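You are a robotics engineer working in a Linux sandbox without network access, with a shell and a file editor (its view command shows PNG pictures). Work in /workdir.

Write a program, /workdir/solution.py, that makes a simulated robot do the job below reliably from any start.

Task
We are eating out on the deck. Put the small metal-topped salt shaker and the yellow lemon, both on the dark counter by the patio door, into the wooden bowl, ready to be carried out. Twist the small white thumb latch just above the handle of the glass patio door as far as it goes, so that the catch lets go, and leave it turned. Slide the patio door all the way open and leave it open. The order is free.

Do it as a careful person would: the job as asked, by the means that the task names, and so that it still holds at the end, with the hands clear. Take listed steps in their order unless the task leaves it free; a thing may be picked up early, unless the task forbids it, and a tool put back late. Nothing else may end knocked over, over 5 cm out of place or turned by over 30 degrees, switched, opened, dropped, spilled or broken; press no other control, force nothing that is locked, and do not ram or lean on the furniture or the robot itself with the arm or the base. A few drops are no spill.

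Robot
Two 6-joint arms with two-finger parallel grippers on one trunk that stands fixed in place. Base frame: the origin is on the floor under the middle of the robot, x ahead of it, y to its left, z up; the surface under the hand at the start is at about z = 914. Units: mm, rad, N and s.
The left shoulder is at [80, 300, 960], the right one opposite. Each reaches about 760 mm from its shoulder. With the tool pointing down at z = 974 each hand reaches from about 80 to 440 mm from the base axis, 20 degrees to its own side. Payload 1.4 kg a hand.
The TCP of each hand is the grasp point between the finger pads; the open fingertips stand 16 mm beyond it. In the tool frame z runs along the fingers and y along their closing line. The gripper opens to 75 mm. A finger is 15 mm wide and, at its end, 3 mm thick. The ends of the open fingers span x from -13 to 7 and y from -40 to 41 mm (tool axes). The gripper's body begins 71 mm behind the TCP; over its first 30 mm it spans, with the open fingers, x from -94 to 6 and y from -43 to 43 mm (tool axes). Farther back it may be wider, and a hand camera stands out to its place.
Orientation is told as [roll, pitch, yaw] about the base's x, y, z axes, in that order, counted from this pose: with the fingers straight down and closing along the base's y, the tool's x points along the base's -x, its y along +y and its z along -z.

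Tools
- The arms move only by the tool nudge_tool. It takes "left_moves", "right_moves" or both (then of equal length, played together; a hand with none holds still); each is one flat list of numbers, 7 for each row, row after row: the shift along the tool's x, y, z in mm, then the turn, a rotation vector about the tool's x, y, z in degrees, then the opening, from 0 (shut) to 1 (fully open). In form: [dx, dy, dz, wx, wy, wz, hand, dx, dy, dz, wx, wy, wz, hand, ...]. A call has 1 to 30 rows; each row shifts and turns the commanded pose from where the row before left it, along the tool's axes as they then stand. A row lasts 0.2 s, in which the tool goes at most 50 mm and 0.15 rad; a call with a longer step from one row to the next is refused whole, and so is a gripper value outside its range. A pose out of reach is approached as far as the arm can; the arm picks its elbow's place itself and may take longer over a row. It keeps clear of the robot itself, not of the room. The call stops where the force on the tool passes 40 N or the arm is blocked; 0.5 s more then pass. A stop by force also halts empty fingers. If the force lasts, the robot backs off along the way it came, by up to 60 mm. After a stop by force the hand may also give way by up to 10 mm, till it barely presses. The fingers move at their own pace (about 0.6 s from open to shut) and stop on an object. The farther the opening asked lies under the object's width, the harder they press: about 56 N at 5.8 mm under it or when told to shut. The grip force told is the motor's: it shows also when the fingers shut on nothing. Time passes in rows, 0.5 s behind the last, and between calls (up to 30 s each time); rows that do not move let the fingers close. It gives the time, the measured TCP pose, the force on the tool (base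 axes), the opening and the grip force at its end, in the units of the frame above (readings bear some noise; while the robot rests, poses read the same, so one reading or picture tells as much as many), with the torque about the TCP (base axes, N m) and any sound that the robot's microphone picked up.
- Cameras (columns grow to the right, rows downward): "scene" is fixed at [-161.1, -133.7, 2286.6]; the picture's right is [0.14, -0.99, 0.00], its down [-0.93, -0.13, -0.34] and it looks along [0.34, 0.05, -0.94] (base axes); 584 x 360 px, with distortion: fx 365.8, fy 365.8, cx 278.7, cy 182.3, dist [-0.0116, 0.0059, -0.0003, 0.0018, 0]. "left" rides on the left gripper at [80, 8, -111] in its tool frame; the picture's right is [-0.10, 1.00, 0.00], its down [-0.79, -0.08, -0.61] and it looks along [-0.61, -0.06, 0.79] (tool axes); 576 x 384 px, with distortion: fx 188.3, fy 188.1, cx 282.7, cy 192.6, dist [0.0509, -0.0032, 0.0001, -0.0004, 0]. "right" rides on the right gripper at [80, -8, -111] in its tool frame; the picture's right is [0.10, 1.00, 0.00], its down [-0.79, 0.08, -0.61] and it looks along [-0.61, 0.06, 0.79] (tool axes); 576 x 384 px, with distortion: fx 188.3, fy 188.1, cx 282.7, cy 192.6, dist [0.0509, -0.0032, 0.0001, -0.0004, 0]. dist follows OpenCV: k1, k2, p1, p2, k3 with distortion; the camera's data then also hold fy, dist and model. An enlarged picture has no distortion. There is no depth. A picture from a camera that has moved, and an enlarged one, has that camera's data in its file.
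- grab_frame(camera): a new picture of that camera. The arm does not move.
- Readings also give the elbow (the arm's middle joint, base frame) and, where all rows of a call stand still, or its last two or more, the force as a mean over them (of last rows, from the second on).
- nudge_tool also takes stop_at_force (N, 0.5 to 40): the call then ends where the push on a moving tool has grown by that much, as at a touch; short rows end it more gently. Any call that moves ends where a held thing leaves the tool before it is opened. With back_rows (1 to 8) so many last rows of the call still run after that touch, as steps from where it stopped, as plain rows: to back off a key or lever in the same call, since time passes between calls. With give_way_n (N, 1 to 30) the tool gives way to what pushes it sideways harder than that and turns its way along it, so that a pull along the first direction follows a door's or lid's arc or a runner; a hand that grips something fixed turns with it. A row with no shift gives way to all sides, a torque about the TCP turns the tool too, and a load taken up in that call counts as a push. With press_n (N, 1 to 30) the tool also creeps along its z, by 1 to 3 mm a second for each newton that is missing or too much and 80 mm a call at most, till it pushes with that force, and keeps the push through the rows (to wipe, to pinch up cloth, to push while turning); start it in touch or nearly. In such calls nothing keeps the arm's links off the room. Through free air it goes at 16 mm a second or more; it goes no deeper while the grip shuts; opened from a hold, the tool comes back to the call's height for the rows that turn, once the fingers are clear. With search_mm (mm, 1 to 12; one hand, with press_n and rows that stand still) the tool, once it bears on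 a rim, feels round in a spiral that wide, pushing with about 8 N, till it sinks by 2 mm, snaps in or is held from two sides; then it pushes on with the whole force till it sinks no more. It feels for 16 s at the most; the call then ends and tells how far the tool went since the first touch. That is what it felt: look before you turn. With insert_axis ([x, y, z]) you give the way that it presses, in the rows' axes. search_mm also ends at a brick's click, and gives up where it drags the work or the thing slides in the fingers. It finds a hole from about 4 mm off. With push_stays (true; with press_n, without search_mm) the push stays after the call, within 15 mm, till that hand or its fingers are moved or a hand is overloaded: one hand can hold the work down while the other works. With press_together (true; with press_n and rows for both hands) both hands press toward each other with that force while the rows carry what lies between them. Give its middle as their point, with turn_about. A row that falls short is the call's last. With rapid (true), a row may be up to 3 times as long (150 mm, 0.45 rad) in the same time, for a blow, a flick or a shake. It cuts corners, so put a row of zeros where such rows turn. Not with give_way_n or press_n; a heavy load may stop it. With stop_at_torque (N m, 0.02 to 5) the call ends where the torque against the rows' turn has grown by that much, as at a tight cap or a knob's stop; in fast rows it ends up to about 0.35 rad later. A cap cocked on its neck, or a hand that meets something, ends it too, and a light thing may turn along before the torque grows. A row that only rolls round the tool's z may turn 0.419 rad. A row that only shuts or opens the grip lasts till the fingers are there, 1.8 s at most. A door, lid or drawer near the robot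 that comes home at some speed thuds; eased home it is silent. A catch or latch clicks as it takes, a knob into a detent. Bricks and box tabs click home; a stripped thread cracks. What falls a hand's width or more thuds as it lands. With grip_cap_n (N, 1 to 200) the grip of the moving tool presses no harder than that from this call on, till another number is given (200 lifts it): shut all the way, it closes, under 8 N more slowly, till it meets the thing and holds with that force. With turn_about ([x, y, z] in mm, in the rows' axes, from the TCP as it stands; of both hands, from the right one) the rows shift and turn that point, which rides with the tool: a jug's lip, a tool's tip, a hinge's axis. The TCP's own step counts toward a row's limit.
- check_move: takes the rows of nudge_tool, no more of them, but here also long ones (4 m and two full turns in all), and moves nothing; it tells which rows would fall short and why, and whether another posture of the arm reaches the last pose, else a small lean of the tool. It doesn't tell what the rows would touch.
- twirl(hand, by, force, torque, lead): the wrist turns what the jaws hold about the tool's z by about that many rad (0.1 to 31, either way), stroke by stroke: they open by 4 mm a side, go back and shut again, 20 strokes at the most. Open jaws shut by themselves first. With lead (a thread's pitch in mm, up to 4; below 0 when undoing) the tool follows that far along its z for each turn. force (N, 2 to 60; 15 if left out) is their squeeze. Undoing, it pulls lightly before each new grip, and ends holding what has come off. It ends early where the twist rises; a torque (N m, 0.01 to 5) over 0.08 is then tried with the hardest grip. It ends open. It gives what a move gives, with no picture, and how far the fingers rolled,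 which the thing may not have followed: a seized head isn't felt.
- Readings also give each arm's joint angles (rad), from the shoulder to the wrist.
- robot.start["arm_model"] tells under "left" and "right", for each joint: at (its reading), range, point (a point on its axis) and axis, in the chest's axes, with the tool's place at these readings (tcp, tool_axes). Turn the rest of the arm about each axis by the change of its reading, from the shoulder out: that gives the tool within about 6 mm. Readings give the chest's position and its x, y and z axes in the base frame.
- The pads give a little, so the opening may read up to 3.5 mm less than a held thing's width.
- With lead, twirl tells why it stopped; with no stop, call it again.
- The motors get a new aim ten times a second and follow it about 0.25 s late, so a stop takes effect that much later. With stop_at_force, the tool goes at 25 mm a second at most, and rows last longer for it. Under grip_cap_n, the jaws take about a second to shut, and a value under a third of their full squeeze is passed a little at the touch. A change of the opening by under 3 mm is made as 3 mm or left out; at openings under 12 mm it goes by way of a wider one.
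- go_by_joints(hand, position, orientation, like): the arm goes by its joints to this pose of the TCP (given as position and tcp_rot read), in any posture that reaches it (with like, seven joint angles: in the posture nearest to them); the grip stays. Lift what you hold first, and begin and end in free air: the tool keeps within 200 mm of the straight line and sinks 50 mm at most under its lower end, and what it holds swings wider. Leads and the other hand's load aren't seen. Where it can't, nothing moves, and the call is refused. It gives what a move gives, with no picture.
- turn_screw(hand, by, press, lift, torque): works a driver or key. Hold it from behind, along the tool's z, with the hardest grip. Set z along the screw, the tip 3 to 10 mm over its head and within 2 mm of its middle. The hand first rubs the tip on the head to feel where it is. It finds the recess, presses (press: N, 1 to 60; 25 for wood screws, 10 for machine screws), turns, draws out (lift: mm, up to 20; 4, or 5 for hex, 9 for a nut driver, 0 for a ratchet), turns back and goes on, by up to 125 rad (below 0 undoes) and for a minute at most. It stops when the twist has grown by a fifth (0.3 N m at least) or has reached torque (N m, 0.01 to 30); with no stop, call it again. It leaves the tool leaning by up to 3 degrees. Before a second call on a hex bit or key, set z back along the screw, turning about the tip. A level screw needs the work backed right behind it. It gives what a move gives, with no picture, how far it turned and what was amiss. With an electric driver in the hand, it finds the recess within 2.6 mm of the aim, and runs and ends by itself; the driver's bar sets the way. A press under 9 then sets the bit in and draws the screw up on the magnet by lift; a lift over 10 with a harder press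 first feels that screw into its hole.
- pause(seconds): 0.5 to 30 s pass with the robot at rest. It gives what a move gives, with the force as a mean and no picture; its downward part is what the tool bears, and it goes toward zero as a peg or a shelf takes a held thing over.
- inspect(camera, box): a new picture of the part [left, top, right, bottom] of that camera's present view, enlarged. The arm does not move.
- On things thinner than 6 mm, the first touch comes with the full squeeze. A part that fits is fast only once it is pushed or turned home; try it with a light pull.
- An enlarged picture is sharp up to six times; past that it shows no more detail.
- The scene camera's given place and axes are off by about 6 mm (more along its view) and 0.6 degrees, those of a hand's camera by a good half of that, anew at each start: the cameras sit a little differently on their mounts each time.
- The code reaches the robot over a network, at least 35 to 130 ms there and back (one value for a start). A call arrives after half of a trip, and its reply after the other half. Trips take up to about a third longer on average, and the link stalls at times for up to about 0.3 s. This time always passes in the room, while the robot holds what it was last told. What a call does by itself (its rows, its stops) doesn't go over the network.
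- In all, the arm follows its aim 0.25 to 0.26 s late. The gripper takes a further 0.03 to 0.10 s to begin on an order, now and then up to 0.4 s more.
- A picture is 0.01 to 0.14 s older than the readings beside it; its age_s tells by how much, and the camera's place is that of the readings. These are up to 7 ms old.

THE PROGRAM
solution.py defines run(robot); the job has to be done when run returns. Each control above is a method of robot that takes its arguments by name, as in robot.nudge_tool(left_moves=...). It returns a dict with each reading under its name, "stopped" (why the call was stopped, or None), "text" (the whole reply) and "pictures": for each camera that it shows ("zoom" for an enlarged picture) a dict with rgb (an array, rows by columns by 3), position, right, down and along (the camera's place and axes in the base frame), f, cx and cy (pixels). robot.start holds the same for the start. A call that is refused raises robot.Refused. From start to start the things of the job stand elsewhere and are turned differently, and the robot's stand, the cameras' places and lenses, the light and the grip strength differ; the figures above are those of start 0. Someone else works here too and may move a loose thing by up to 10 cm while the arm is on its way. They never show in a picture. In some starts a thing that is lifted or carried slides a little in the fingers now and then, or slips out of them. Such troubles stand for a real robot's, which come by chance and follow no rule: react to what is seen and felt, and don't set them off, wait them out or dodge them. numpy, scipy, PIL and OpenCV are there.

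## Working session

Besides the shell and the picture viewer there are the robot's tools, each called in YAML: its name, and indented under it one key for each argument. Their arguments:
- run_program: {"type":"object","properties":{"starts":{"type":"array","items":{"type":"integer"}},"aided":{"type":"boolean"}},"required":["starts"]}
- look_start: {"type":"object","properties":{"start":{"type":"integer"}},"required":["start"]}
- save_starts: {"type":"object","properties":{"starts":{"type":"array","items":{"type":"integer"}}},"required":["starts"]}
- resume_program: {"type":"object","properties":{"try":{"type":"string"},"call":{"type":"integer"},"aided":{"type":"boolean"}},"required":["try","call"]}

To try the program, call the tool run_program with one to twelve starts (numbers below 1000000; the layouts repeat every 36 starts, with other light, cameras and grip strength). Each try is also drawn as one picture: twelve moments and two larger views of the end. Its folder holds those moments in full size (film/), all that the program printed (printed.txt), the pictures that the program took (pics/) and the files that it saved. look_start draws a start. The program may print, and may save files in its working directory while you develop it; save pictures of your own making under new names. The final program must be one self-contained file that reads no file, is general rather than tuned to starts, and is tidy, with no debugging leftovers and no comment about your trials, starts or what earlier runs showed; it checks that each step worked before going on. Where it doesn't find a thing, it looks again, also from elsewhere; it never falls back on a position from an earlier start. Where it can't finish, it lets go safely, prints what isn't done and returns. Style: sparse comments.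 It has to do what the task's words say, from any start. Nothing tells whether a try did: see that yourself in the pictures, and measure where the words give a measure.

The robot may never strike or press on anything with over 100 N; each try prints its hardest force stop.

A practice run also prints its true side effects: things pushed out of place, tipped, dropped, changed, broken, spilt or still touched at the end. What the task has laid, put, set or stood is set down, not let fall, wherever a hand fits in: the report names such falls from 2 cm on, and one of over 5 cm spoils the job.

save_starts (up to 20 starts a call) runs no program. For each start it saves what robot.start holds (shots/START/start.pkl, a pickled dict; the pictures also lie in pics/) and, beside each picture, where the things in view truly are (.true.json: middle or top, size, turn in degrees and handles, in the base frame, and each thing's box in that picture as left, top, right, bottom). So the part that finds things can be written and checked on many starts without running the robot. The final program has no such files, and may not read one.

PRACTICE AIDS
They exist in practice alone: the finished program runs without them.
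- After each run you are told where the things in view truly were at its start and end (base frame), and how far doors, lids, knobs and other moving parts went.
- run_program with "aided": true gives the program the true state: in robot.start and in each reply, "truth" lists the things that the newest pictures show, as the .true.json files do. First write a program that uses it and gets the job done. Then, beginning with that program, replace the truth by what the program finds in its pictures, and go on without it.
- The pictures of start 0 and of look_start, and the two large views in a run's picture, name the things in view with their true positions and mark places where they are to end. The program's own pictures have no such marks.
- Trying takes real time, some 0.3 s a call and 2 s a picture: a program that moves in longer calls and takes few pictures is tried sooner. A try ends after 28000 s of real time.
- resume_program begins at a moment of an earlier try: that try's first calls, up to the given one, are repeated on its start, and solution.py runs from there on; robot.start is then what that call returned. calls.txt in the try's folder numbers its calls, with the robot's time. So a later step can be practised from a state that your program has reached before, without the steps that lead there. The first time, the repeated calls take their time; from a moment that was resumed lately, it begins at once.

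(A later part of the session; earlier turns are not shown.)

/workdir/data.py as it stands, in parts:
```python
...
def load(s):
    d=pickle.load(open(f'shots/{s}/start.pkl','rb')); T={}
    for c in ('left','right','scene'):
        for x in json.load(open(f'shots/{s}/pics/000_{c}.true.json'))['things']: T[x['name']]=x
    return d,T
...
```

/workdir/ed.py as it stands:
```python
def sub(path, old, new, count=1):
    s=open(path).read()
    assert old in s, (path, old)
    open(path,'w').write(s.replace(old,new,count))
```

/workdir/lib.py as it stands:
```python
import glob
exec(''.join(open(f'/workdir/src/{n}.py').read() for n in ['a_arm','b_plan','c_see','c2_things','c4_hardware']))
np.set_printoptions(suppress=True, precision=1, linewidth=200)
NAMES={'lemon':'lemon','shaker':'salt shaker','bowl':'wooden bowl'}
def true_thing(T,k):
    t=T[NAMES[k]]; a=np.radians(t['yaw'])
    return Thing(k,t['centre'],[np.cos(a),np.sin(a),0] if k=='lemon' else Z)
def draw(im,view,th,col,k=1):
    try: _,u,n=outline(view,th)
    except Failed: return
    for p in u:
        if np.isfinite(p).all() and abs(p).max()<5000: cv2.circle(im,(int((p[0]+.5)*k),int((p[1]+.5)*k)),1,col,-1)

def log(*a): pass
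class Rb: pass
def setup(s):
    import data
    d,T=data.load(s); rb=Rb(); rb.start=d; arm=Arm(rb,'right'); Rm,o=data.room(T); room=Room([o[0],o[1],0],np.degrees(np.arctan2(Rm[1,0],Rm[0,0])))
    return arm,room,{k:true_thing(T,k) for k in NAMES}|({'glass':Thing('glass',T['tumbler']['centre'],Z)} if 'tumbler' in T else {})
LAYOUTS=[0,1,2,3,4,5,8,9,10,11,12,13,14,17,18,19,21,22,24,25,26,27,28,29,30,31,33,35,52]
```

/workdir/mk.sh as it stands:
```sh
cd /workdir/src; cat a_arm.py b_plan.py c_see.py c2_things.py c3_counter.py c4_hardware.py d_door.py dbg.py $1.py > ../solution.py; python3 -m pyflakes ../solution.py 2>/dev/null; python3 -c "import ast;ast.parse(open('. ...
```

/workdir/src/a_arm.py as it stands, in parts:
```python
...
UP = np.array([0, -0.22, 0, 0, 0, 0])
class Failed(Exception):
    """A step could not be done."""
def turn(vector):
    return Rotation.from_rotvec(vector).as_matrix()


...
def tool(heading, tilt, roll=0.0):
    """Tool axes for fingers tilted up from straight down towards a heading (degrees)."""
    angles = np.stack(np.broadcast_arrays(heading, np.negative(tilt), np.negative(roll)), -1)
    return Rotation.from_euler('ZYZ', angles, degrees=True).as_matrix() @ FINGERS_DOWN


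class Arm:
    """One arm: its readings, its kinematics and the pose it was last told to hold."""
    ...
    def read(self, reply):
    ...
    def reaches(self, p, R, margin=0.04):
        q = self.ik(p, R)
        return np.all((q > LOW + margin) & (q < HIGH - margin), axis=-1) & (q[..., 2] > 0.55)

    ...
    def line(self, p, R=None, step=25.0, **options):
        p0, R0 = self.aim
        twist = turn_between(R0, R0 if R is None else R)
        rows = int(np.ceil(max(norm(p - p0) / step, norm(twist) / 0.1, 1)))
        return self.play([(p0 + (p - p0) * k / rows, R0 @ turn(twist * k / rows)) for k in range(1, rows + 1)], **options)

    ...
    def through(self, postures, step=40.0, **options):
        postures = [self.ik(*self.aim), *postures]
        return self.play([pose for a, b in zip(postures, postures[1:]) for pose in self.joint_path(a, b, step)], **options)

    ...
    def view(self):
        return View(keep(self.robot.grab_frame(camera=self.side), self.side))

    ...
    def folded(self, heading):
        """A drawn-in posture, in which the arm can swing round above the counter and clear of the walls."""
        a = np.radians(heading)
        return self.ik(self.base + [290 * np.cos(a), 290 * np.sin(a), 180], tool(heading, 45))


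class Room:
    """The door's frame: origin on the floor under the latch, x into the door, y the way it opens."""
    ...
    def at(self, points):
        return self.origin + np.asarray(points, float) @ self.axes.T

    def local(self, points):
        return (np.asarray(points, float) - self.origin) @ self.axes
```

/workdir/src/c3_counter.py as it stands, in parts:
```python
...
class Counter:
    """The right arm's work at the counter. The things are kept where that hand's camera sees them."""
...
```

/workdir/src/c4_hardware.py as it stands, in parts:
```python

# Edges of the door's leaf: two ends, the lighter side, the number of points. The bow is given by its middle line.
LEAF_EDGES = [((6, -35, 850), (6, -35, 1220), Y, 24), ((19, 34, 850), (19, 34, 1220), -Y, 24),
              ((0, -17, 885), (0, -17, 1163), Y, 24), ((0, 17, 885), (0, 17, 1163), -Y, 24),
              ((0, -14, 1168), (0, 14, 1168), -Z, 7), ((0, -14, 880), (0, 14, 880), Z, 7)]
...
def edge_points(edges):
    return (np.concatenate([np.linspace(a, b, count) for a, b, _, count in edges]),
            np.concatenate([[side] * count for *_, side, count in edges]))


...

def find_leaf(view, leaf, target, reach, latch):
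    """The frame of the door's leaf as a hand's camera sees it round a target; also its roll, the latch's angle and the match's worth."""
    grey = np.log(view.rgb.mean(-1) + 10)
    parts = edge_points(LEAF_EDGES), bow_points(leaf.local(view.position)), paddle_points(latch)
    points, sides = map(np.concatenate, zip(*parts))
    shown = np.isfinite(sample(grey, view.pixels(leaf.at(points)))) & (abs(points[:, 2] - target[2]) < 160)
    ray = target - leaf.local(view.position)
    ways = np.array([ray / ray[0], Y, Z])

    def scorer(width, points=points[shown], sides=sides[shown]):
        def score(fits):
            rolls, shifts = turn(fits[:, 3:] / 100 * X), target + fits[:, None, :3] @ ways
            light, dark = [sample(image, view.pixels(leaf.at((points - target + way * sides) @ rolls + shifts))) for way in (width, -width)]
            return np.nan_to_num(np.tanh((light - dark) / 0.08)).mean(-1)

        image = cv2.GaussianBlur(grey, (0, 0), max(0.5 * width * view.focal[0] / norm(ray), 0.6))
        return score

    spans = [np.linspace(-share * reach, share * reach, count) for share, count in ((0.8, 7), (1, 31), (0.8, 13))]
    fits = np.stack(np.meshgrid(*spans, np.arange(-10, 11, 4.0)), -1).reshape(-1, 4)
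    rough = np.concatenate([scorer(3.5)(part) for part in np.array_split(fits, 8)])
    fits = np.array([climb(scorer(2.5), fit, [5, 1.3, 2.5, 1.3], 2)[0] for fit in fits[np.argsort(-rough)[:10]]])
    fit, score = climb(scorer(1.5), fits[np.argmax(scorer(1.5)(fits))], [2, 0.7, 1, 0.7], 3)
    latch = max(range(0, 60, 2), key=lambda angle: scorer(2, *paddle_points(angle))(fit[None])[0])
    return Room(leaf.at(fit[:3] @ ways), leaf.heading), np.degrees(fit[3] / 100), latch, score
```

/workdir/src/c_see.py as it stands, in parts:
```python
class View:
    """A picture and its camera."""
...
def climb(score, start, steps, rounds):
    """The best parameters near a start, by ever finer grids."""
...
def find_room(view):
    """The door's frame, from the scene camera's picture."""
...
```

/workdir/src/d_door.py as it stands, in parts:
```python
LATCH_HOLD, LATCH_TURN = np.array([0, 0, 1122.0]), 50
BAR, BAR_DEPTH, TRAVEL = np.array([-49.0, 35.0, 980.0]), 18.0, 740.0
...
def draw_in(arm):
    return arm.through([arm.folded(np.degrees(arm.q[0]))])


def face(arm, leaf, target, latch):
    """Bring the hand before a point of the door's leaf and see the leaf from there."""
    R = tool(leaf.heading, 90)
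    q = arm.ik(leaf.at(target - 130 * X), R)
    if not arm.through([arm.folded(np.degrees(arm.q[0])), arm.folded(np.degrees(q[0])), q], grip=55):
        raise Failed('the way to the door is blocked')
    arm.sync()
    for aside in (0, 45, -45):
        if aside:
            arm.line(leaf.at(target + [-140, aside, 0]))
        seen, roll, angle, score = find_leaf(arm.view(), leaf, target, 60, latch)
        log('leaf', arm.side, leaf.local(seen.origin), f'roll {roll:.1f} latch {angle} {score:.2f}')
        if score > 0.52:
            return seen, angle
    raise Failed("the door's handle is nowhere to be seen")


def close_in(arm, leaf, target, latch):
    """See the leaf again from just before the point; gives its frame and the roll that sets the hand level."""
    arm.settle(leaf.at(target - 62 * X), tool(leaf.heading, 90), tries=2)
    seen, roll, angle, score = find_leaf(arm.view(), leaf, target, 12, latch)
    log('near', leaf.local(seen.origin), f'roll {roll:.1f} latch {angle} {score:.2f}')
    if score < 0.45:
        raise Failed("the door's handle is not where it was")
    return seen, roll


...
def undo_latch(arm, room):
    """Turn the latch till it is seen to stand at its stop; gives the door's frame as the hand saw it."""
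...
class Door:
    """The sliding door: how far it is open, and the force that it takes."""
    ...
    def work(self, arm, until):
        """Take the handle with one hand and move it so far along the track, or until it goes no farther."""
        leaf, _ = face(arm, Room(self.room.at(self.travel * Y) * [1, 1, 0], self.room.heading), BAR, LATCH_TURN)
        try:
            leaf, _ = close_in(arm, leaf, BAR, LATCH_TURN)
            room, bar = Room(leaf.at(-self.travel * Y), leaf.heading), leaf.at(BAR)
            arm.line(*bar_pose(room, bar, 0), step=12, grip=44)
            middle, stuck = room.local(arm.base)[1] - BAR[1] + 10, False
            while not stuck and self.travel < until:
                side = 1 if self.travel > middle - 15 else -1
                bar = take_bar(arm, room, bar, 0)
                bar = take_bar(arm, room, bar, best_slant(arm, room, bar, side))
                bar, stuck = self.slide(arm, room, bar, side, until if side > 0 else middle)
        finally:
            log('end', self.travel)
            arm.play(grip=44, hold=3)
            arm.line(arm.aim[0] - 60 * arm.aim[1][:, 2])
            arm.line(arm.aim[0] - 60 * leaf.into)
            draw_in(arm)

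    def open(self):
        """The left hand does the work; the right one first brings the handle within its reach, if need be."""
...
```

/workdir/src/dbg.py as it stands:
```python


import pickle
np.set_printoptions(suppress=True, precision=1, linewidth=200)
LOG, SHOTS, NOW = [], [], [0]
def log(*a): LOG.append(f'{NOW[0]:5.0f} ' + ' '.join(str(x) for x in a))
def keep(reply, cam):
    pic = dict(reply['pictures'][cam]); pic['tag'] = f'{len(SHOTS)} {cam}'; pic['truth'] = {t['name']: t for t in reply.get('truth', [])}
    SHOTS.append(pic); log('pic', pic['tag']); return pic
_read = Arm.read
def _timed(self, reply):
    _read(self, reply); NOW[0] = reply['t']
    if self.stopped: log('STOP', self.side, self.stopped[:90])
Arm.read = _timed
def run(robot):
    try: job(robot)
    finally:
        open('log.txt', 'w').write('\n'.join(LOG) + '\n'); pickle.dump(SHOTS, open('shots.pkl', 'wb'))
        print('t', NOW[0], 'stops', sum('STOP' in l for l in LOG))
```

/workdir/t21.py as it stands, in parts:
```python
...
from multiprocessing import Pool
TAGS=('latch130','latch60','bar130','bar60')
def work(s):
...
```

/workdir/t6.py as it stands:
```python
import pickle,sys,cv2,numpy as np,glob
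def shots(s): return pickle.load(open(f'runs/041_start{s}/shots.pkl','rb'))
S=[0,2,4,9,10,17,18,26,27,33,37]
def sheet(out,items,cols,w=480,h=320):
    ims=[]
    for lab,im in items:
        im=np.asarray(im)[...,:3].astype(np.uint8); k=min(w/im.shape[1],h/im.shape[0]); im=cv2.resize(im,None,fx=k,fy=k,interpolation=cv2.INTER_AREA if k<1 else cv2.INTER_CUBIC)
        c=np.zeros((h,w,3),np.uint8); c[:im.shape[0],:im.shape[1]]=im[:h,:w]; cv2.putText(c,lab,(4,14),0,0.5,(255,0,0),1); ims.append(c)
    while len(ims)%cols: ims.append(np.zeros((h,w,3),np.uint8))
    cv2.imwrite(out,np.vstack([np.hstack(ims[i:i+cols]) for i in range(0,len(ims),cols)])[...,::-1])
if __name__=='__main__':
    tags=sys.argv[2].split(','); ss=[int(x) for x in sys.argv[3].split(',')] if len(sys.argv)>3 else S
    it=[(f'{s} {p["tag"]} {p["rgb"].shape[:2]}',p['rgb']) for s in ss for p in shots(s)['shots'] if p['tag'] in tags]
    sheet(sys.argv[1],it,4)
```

```bash
cd /workdir && cat > t23.py <<'E'
from lib import *
import pickle,sys
from t6 import shots,S
from multiprocessing import Pool
src=open('src/c4_hardware.py').read()
old='return np.nan_to_num(np.tanh((light - dark) / 0.08)).mean(-1)'
A=src.replace(old,'t=np.nan_to_num(np.tanh((light - dark) / 0.08)); return np.where(points[:,0]>3,abs(t),t).mean(-1)')
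P=A.replace("rolls, shifts = turn(fits[:, 3:] / 100 * X), target + fits[:, None, :3] @ ways","rolls, shifts = turn(fits[:, 3:] @ np.array([X, Y])[:fits.shape[1]-3] / 100), target + fits[:, None, :3] @ ways").replace("fit, score = climb(scorer(1.5), fits[np.argmax(scorer(1.5)(fits))], [2, 0.7, 1, 0.7], 3)","fit, score = climb(scorer(1.5), np.r_[fits[np.argmax(scorer(1.5)(fits))],0], [3, 0.8, 2, 0.7, 3], 4)")
V={'abs2':A,'pitch':P}
C=[]
for s,o,idx in ((9,[670,-150+33,0],(5,6,7)),(2,[720,-150+153,0],(5,6,7))):
    d=pickle.load(open(f'runs/045_start{s}/shots.pkl','rb')); C.append((s,[(View(d[i]),Room(o,0),np.array([-49,35,980.]),50) for i in idx]))
for s in S:
    d=shots(s); x,y,h=d['room']; C.append((s,[(View(p),Room([x,y,0],h),np.array([0,0,1122.] if 'latch' in p['tag'] else [-49,35,980.]),0) for p in d['shots'] if p['tag'] in('latch130','bar130')]))
def work(c):
    out=''
    for name,code in V.items():
        exec(code,globals()); out+=f'{c[0]:2d} {name:5s}'
        for v,room,target,a in c[1]:
            leaf,roll,a2,sc=find_leaf(v,room,target,60,a); out+=f' {room.local(leaf.origin).round().astype(int)} a{a2} {sc:.2f}'
            out+=' (%.2f,%.2f)|'%tuple(find_leaf(v,Room(room.at([0,k*130,0]),room.heading),target,60,a)[3] for k in (1,-1))
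        out+='\n'
    return out
print(''.join(Pool(2).map(work,C[:9])))
E
time python3 t23.py
```

```text
 9 abs2  [3 3 2] a46 0.65 (0.40,0.59)| [14  1 10] a48 0.61 (0.38,0.54)| [ 0 -1  0] a48 0.73 (0.42,0.50)|
 9 pitch [0 4 5] a46 0.66 (0.41,0.59)| [13  1 12] a56 0.61 (0.38,0.54)| [-4 -1  2] a50 0.73 (0.43,0.50)|
 2 abs2  [ 20   5 -27] a46 0.62 (0.36,0.41)| [ 30   0 -27] a50 0.52 (0.35,0.50)| [ 22   3 -21] a44 0.65 (0.39,0.45)|
 2 pitch [ 18   5 -28] a46 0.63 (0.36,0.42)| [ 28   1 -26] a52 0.52 (0.38,0.50)| [ 19   2 -22] a46 0.65 (0.41,0.46)|
 0 abs2  [-1 -4 -1] a0 0.86 (0.41,0.53)| [10  0 -3] a0 0.80 (0.67,0.63)|
 0 pitch [ 1 -4  0] a0 0.87 (0.41,0.53)| [10  0 -6] a0 0.80 (0.68,0.63)|
 2 abs2  [-14   1   4] a2 0.87 (0.47,0.45)| [ 29  -1 -14] a4 0.74 (0.38,0.57)|
 2 pitch [-12   1   4] a2 0.88 (0.48,0.46)| [ 26  -1 -11] a2 0.74 (0.39,0.58)|
 4 abs2  [ -6   1 -12] a0 0.86 (0.46,0.54)| [ 9 -6  7] a0 0.75 (0.37,0.59)|
 4 pitch [ 2  1 -9] a0 0.87 (0.48,0.54)| [ 8 -5  3] a2 0.76 (0.39,0.59)|
 9 abs2  [-38   0  29] a0 0.80 (0.48,0.53)| [11 -3 11] a0 0.73 (0.37,0.61)|
 9 pitch [-29   0  34] a0 0.87 (0.48,0.53)| [ 9 -2 14] a0 0.75 (0.37,0.61)|
10 abs2  [-17  -1   4] a2 0.87 (0.48,0.52)| [-9 -7 20] a0 0.81 (0.50,0.59)|
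10 pitch [-13   0   6] a2 0.89 (0.50,0.52)| [-8 -7 15] a0 0.82 (0.52,0.59)|
17 abs2  [-10  -5   2] a0 0.88 (0.47,0.54)| [-3 -3  8] a0 0.73 (0.36,0.53)|
17 pitch [-4 -5  4] a2 0.90 (0.49,0.55)| [-2 -3  9] a0 0.73 (0.38,0.54)|
18 abs2  [-5  1 13] a0 0.86 (0.50,0.51)| [-11  -6  12] a2 0.71 (0.35,0.56)|
18 pitch [-7  1 11] a0 0.88 (0.51,0.51)| [-12  -6  12] a2 0.71 (0.36,0.57)|

real	1m2.109s
user	1m50.625s
sys	0m8.825s
```

```bash
cd /workdir && python3 - <<'E'
from ed import sub
p='src/c4_hardware.py'
sub(p,'def find_leaf(view, leaf, target, reach, latch):','def find_leaf(view, leaf, target, reach, latch, ajar=False):')
sub(p,'edge_points(LEAF_EDGES), bow','edge_points(LEAF_EDGES[ajar:]), bow')
sub(p,"# Edges of the door's leaf: two ends, the lighter side, the number of points. The bow is given by its middle line.","# Edges of the door's leaf: two ends, the lighter side, the number of points. The first shows only while it is shut.")
p='src/d_door.py'
sub(p,'def face(arm, leaf, target, latch):','def face(arm, leaf, target, latch, ajar=False):')
sub(p,'''    for aside in (0, 45, -45):
        if aside:
            arm.line(leaf.at(target + [-140, aside, 0]))
        seen, roll, angle, score = find_leaf(arm.view(), leaf, target, 60, latch)
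        log('leaf', arm.side, leaf.local(seen.origin), f'roll {roll:.1f} latch {angle} {score:.2f}')
        if score > 0.52:
            return seen, angle
    raise Failed("the door's handle is nowhere to be seen")
''','''    fits = []
    for aside in (0, -45, 45):
        if aside:
            arm.line(leaf.at(target + [-140, aside, 0]))
        fits.append(find_leaf(arm.view(), leaf, target, 45 if ajar else 60, latch, ajar))
        log('leaf', arm.side, leaf.local(fits[-1][0].origin), np.array(fits[-1][1:]).round(2).tolist())
        seen, _, angle, score = max(fits, key=lambda fit: fit[-1])
        if score > (0.55 if len(fits) < 3 else 0.42):
            return seen, angle
    raise Failed("the door's handle is nowhere to be seen")
''')
sub(p,'def close_in(arm, leaf, target, latch):','def close_in(arm, leaf, target, latch, ajar=False):')
sub(p,'target, 12, latch)','target, 12, latch, ajar)')
sub(p,'if score < 0.45:','if score < 0.35:')
sub(p,"""        leaf, _ = face(arm, Room(self.room.at(self.travel * Y) * [1, 1, 0], self.room.heading), BAR, LATCH_TURN)
""","""        ajar = bool(self.travel > 10)
        leaf, _ = face(arm, Room(self.room.at(self.travel * Y) * [1, 1, 0], self.room.heading), BAR, LATCH_TURN, ajar)
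""")
sub(p,"close_in(arm, leaf, BAR, LATCH_TURN)","close_in(arm, leaf, BAR, LATCH_TURN, ajar)")
E
cat > src/e_main.py <<'E'


def survey(robot, arms):
    """Draw both arms in and find the door's frame, looking again with them out of the way if need be."""
    room, score = find_room(View(robot.start['pictures']['scene']))
    for arm in arms:
        arm.through([arm.q + 1.5 * UP, arm.folded(np.degrees(arm.q[0]))])
    for spread in (0, 40):
        if score > 0.55:
            break
        for arm in arms:
            arm.through([arm.folded(-spread * arm.sign)])
        again = find_room(View(keep(robot.grab_frame(camera='scene'), 'scene')))
        room, score = max((room, score), again, key=lambda fit: fit[1])
    log('room', room.origin, room.heading, score)
    if score < 0.35:
        raise Failed('the door and the counter are nowhere to be seen')
    return room


def open_door(left, right, room):
    arm = right if right.reaches(room.at(LATCH_HOLD), tool(room.heading, 90)) else left
    leaf = undo_latch(arm, room)
    draw_in(arm)
    Door(left, right, leaf).open()


def job(robot):
    left, right = Arm(robot, 'left'), Arm(robot, 'right')
    room = survey(robot, [right, left])
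    for what, work in (('The lemon and the shaker are not both in the bowl', Counter(robot, right, room).fill_bowl),
                       ('The door is not unlatched and fully open', lambda: open_door(left, right, room))):
        try:
            work()
        except (Failed, robot.Refused) as trouble:
            print(f'{what}: {trouble}.')
        for arm in (left, right):
            draw_in(arm)
E
sh mk.sh e_main
```

```text
(no output)
```

run_program:
  starts: [9,17,2,1,5,8]

```text
start 9: the program ran to its end; ended at 202 s after 155 calls; force stops 0; side effects: patio door was not taken as far as it goes; picture: runs/046_start9/film.png
truly, at the start (base frame, mm): salt shaker middle [405.0, -635.0, 958.0], turned 87.0 degrees; wooden bowl middle [185.0, -666.0, 970.0], turned -115.0 degrees; lemon middle [438.0, -712.0, 942.0], turned 14.0 degrees; patio door latch middle [671.0, -152.0, 1132.0], turned to -0.0 degrees (shut 0.0, open 50.0); patio door middle [698.0, 247.0, 993.0], slid to 0.0 (shut 0.0, open 740.0)
truly, at the end (base frame, mm): salt shaker middle [185.0, -690.0, 966.0], turned 87.0 degrees; wooden bowl middle [186.0, -667.0, 970.0], turned -118.0 degrees; lemon middle [196.0, -640.0, 952.0], turned -42.0 degrees; patio door latch middle [671.0, -155.0, 1141.0], turned to 50.0 degrees (shut 0.0, open 50.0); patio door middle [698.0, 247.0, 993.0], slid to 0.0 (shut 0.0, open 740.0)
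truly, parts that move: patio door latch turns from 0 (shut) to 50 (open) degrees: -0 at the start, -0 to 50 on the way, 50 at the end; patio door slides from 0 (shut) to 740 (open) mm: 0 at the start, 0 to 0 on the way, 0 at the end; top counter drawer slides from 0 (shut) to 400 (open) mm: 0 at the start, 0 to 0 on the way, 0 at the end; fan wall switch turns from -6 (shut) to 6 (open) degrees: 6 at the start, 6 to 6 on the way, 6 at the end; counter light switch turns from -6 (shut) to 6 (open) degrees: 6 at the start, 6 to 6 on the way, 6 at the end; middle counter drawer slides from 0 (shut) to 400 (open) mm: 0 at the start, 0 to 0 on the way, 0 at the end
The door is not unlatched and fully open: the latch would not turn.
t 201.9 stops 0

start 17: the program ran to its end; ended at 352 s after 243 calls; force stops 14, the hardest at 41 N; side effects: none; picture: runs/046_start17/film.png
truly, at the start (base frame, mm): salt shaker middle [601.0, -99.0, 958.0], turned 49.0 degrees; wooden bowl middle [515.0, -315.0, 970.0], turned -28.0 degrees; lemon middle [723.0, -201.0, 942.0], turned -114.0 degrees; patio door latch middle [546.0, 402.0, 1132.0], turned to -0.0 degrees (shut 0.0, open 50.0); patio door middle [283.0, 704.0, 993.0], slid to 0.0 (shut 0.0, open 740.0)
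truly, at the end (base frame, mm): salt shaker middle [509.0, -343.0, 949.0], turned 87.0 degrees; wooden bowl middle [515.0, -320.0, 970.0], turned -23.0 degrees; lemon middle [501.0, -295.0, 951.0], turned -156.0 degrees; patio door latch middle [25.0, 923.0, 1141.0], turned to 49.9 degrees (shut 0.0, open 50.0); patio door middle [-240.0, 1227.0, 993.0], slid to 740.0 (shut 0.0, open 740.0)
truly, parts that move: patio door latch turns from 0 (shut) to 50 (open) degrees: -0 at the start, -0 to 50 on the way, 49.9 at the end; patio door slides from 0 (shut) to 740 (open) mm: 0 at the start, 0 to 740 on the way, 740 at the end; top counter drawer slides from 0 (shut) to 400 (open) mm: 0 at the start, 0 to 0 on the way, 0 at the end; fan wall switch turns from -6 (shut) to 6 (open) degrees: 6 at the start, 6 to 6 on the way, 6 at the end; counter light switch turns from -6 (shut) to 6 (open) degrees: 6 at the start, 6 to 6 on the way, 6 at the end; middle counter drawer slides from 0 (shut) to 400 (open) mm: 0 at the start, 0 to 0 on the way, 0 at the end
t 352.4 stops 14

start 2: the program ran to its end; ended at 519 s after 359 calls; force stops 15, the hardest at 40 N; side effects: none; picture: runs/046_start2/film.png
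truly, at the start (base frame, mm): salt shaker middle [431.0, -607.0, 958.0], turned -53.0 degrees; wooden bowl middle [187.0, -656.0, 970.0], turned 88.0 degrees; lemon middle [476.0, -781.0, 942.0], turned 85.0 degrees; patio door latch middle [721.0, -152.0, 1132.0], turned to -0.0 degrees (shut 0.0, open 50.0); patio door middle [748.0, 247.0, 993.0], slid to 0.0 (shut 0.0, open 740.0)
truly, at the end (base frame, mm): salt shaker middle [208.0, -649.0, 968.0], turned -32.0 degrees; wooden bowl middle [186.0, -656.0, 970.0], turned 88.0 degrees; lemon middle [162.0, -651.0, 951.0], turned 97.0 degrees; patio door latch middle [721.0, 585.0, 1141.0], turned to 49.9 degrees (shut 0.0, open 50.0); patio door middle [748.0, 987.0, 993.0], slid to 740.0 (shut 0.0, open 740.0)
truly, parts that move: patio door latch turns from 0 (shut) to 50 (open) degrees: -0 at the start, -0 to 50 on the way, 49.9 at the end; patio door slides from 0 (shut) to 740 (open) mm: 0 at the start, 0 to 740 on the way, 740 at the end; top counter drawer slides from 0 (shut) to 400 (open) mm: 0 at the start, 0 to 0 on the way, 0 at the end; fan wall switch turns from -6 (shut) to 6 (open) degrees: 6 at the start, 6 to 6 on the way, 6 at the end; counter light switch turns from -6 (shut) to 6 (open) degrees: 6 at the start, 6 to 6 on the way, 6 at the end; middle counter drawer slides from 0 (shut) to 400 (open) mm: 0 at the start, 0 to 0 on the way, 0 at the end
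t 519.0 stops 64

start 1: the program ran to its end; ended at 363 s after 256 calls; force stops 3, the hardest at 44 N; side effects: none; picture: runs/046_start1/film.png
truly, at the start (base frame, mm): salt shaker middle [353.0, -574.0, 958.0], turned 8.0 degrees; wooden bowl middle [189.0, -690.0, 970.0], turned 169.0 degrees; lemon middle [394.0, -708.0, 942.0], turned 116.0 degrees; patio door latch middle [671.0, -102.0, 1132.0], turned to -0.0 degrees (shut 0.0, open 50.0); patio door middle [698.0, 297.0, 993.0], slid to 0.0 (shut 0.0, open 740.0); tumbler middle [310.0, -850.0, 960.0], turned -90.0 degrees; top counter drawer middle [253.0, -827.0, 802.0], slid to 0.0 (shut 0.0, open 400.0)
truly, at the end (base frame, mm): salt shaker middle [205.0, -704.0, 966.0], turned 7.0 degrees; wooden bowl middle [187.0, -689.0, 970.0], turned 168.0 degrees; lemon middle [165.0, -678.0, 950.0], turned 65.0 degrees; patio door latch middle [671.0, 635.0, 1141.0], turned to 49.9 degrees (shut 0.0, open 50.0); patio door middle [698.0, 1037.0, 993.0], slid to 740.0 (shut 0.0, open 740.0); tumbler middle [310.0, -850.0, 960.0], turned -90.0 degrees
truly, parts that move: patio door latch turns from 0 (shut) to 50 (open) degrees: -0 at the start, -0 to 50 on the way, 49.9 at the end; patio door slides from 0 (shut) to 740 (open) mm: 0 at the start, 0 to 740 on the way, 740 at the end; top counter drawer slides from 0 (shut) to 400 (open) mm: 0 at the start, 0 to 0 on the way, 0 at the end; fan wall switch turns from -6 (shut) to 6 (open) degrees: 6 at the start, 6 to 6 on the way, 6 at the end; counter light switch turns from -6 (shut) to 6 (open) degrees: 6 at the start, 6 to 6 on the way, 6 at the end; middle counter drawer slides from 0 (shut) to 400 (open) mm: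 0 at the start, 0 to 0 on the way, 0 at the end
t 362.9 stops 21

start 5: the program ran to its end; ended at 658 s after 436 calls; force stops 15, the hardest at 40 N; side effects: none; picture: runs/046_start5/film.png
truly, at the start (base frame, mm): salt shaker middle [448.0, -596.0, 958.0], turned 21.0 degrees; wooden bowl middle [255.0, -690.0, 970.0], turned -123.0 degrees; lemon middle [456.0, -739.0, 942.0], turned -92.0 degrees; patio door latch middle [671.0, -102.0, 1132.0], turned to -0.0 degrees (shut 0.0, open 50.0); patio door middle [698.0, 297.0, 993.0], slid to 0.0 (shut 0.0, open 740.0); top counter drawer middle [253.0, -827.0, 802.0], slid to 0.0 (shut 0.0, open 400.0); tumbler middle [350.0, -888.0, 960.0], turned -90.0 degrees
truly, at the end (base frame, mm): salt shaker middle [280.0, -687.0, 966.0], turned 81.0 degrees; wooden bowl middle [257.0, -692.0, 970.0], turned -120.0 degrees; lemon middle [237.0, -703.0, 951.0], turned -72.0 degrees; patio door latch middle [671.0, 635.0, 1141.0], turned to 49.9 degrees (shut 0.0, open 50.0); patio door middle [698.0, 1037.0, 993.0], slid to 740.0 (shut 0.0, open 740.0); tumbler middle [350.0, -888.0, 960.0], turned -90.0 degrees
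truly, parts that move: patio door latch turns from 0 (shut) to 50 (open) degrees: -0 at the start, -0 to 50 on the way, 49.9 at the end; patio door slides from 0 (shut) to 740 (open) mm: 0 at the start, 0 to 740 on the way, 740 at the end; top counter drawer slides from 0 (shut) to 400 (open) mm: 0 at the start, 0 to 0 on the way, 0 at the end; fan wall switch turns from -6 (shut) to 6 (open) degrees: 6 at the start, 6 to 6 on the way, 6 at the end; counter light switch turns from -6 (shut) to 6 (open) degrees: 6 at the start, 6 to 6 on the way, 6 at the end; middle counter drawer slides from 0 (shut) to 400 (open) mm: 0 at the start, 0 to 0 on the way, 0 at the end
t 658.0 stops 95

start 8: the program ran to its end; ended at 529 s after 353 calls; force stops 21, the hardest at 40 N; side effects: none; picture: runs/046_start8/film.png
truly, at the start (base frame, mm): salt shaker middle [378.0, -517.0, 958.0], turned 165.0 degrees; wooden bowl middle [179.0, -683.0, 970.0], turned -99.0 degrees; lemon middle [389.0, -723.0, 942.0], turned 87.0 degrees; patio door latch middle [671.0, -102.0, 1132.0], turned to -0.0 degrees (shut 0.0, open 50.0); patio door middle [698.0, 297.0, 993.0], slid to 0.0 (shut 0.0, open 740.0); top counter drawer middle [253.0, -827.0, 802.0], slid to 0.0 (shut 0.0, open 400.0); tumbler middle [350.0, -901.0, 960.0], turned -90.0 degrees
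truly, at the end (base frame, mm): salt shaker middle [154.0, -688.0, 966.0], turned 45.0 degrees; wooden bowl middle [177.0, -687.0, 970.0], turned -103.0 degrees; lemon middle [201.0, -676.0, 952.0], turned 106.0 degrees; patio door latch middle [671.0, 635.0, 1141.0], turned to 49.9 degrees (shut 0.0, open 50.0); patio door middle [698.0, 1037.0, 993.0], slid to 740.0 (shut 0.0, open 740.0)
truly, parts that move: patio door latch turns from 0 (shut) to 50 (open) degrees: -0 at the start, -0 to 50 on the way, 49.9 at the end; patio door slides from 0 (shut) to 740 (open) mm: 0 at the start, 0 to 740 on the way, 740 at the end; top counter drawer slides from 0 (shut) to 400 (open) mm: 0 at the start, 0 to 0 on the way, 0 at the end; fan wall switch turns from -6 (shut) to 6 (open) degrees: 6 at the start, 6 to 6 on the way, 6 at the end; counter light switch turns from -6 (shut) to 6 (open) degrees: 6 at the start, 6 to 6 on the way, 6 at the end; middle counter drawer slides from 0 (shut) to 400 (open) mm: 0 at the start, 0 to 0 on the way, 0 at the end
t 529.0 stops 75
```

```bash
cd /workdir && ls && wc -l src/*.py
```

```text
avg.py
data.py
ed.py
kin.py
leaf.pkl
lib.py
lines.pkl
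mk.sh
mont.py
opt_door.py
pics
r1.py
runs
sh.py
shm.py
shots
solution.py
src
src_bak5
start0
t1.py
t10.py
t11.py
t12.py
t13.py
t14.py
t15.py
t16.py
t17.py
t18.py
t19.py
t2.py
t20.py
t21.py
t22.py
t23.py
t3.py
t4.py
t5.py
t6.py
t7.py
t8.py
t9.py
t_ik.py
tab.py
v
   191 src/a_arm.py
   196 src/b_plan.py
   133 src/b_plan_old.py
   105 src/c2_things.py
   224 src/c3_counter.py
    55 src/c4_hardware.py
    81 src/c_see.py
   225 src/d_door.py
   161 src/d_door_aided.py
   147 src/d_door_old.py
    19 src/dbg.py
    38 src/e_main.py
    28 src/x1.py
    27 src/x10.py
    26 src/x11.py
    17 src/x12.py
    22 src/x13.py
    50 src/x14.py
     6 src/x15.py
    10 src/x16.py
    21 src/x2.py
    39 src/x3.py
    11 src/x4.py
    36 src/x5.py
    20 src/x6.py
    22 src/x7.py
    23 src/x8.py
    26 src/x9.py
    88 src/x_base.py
  2047 total
```

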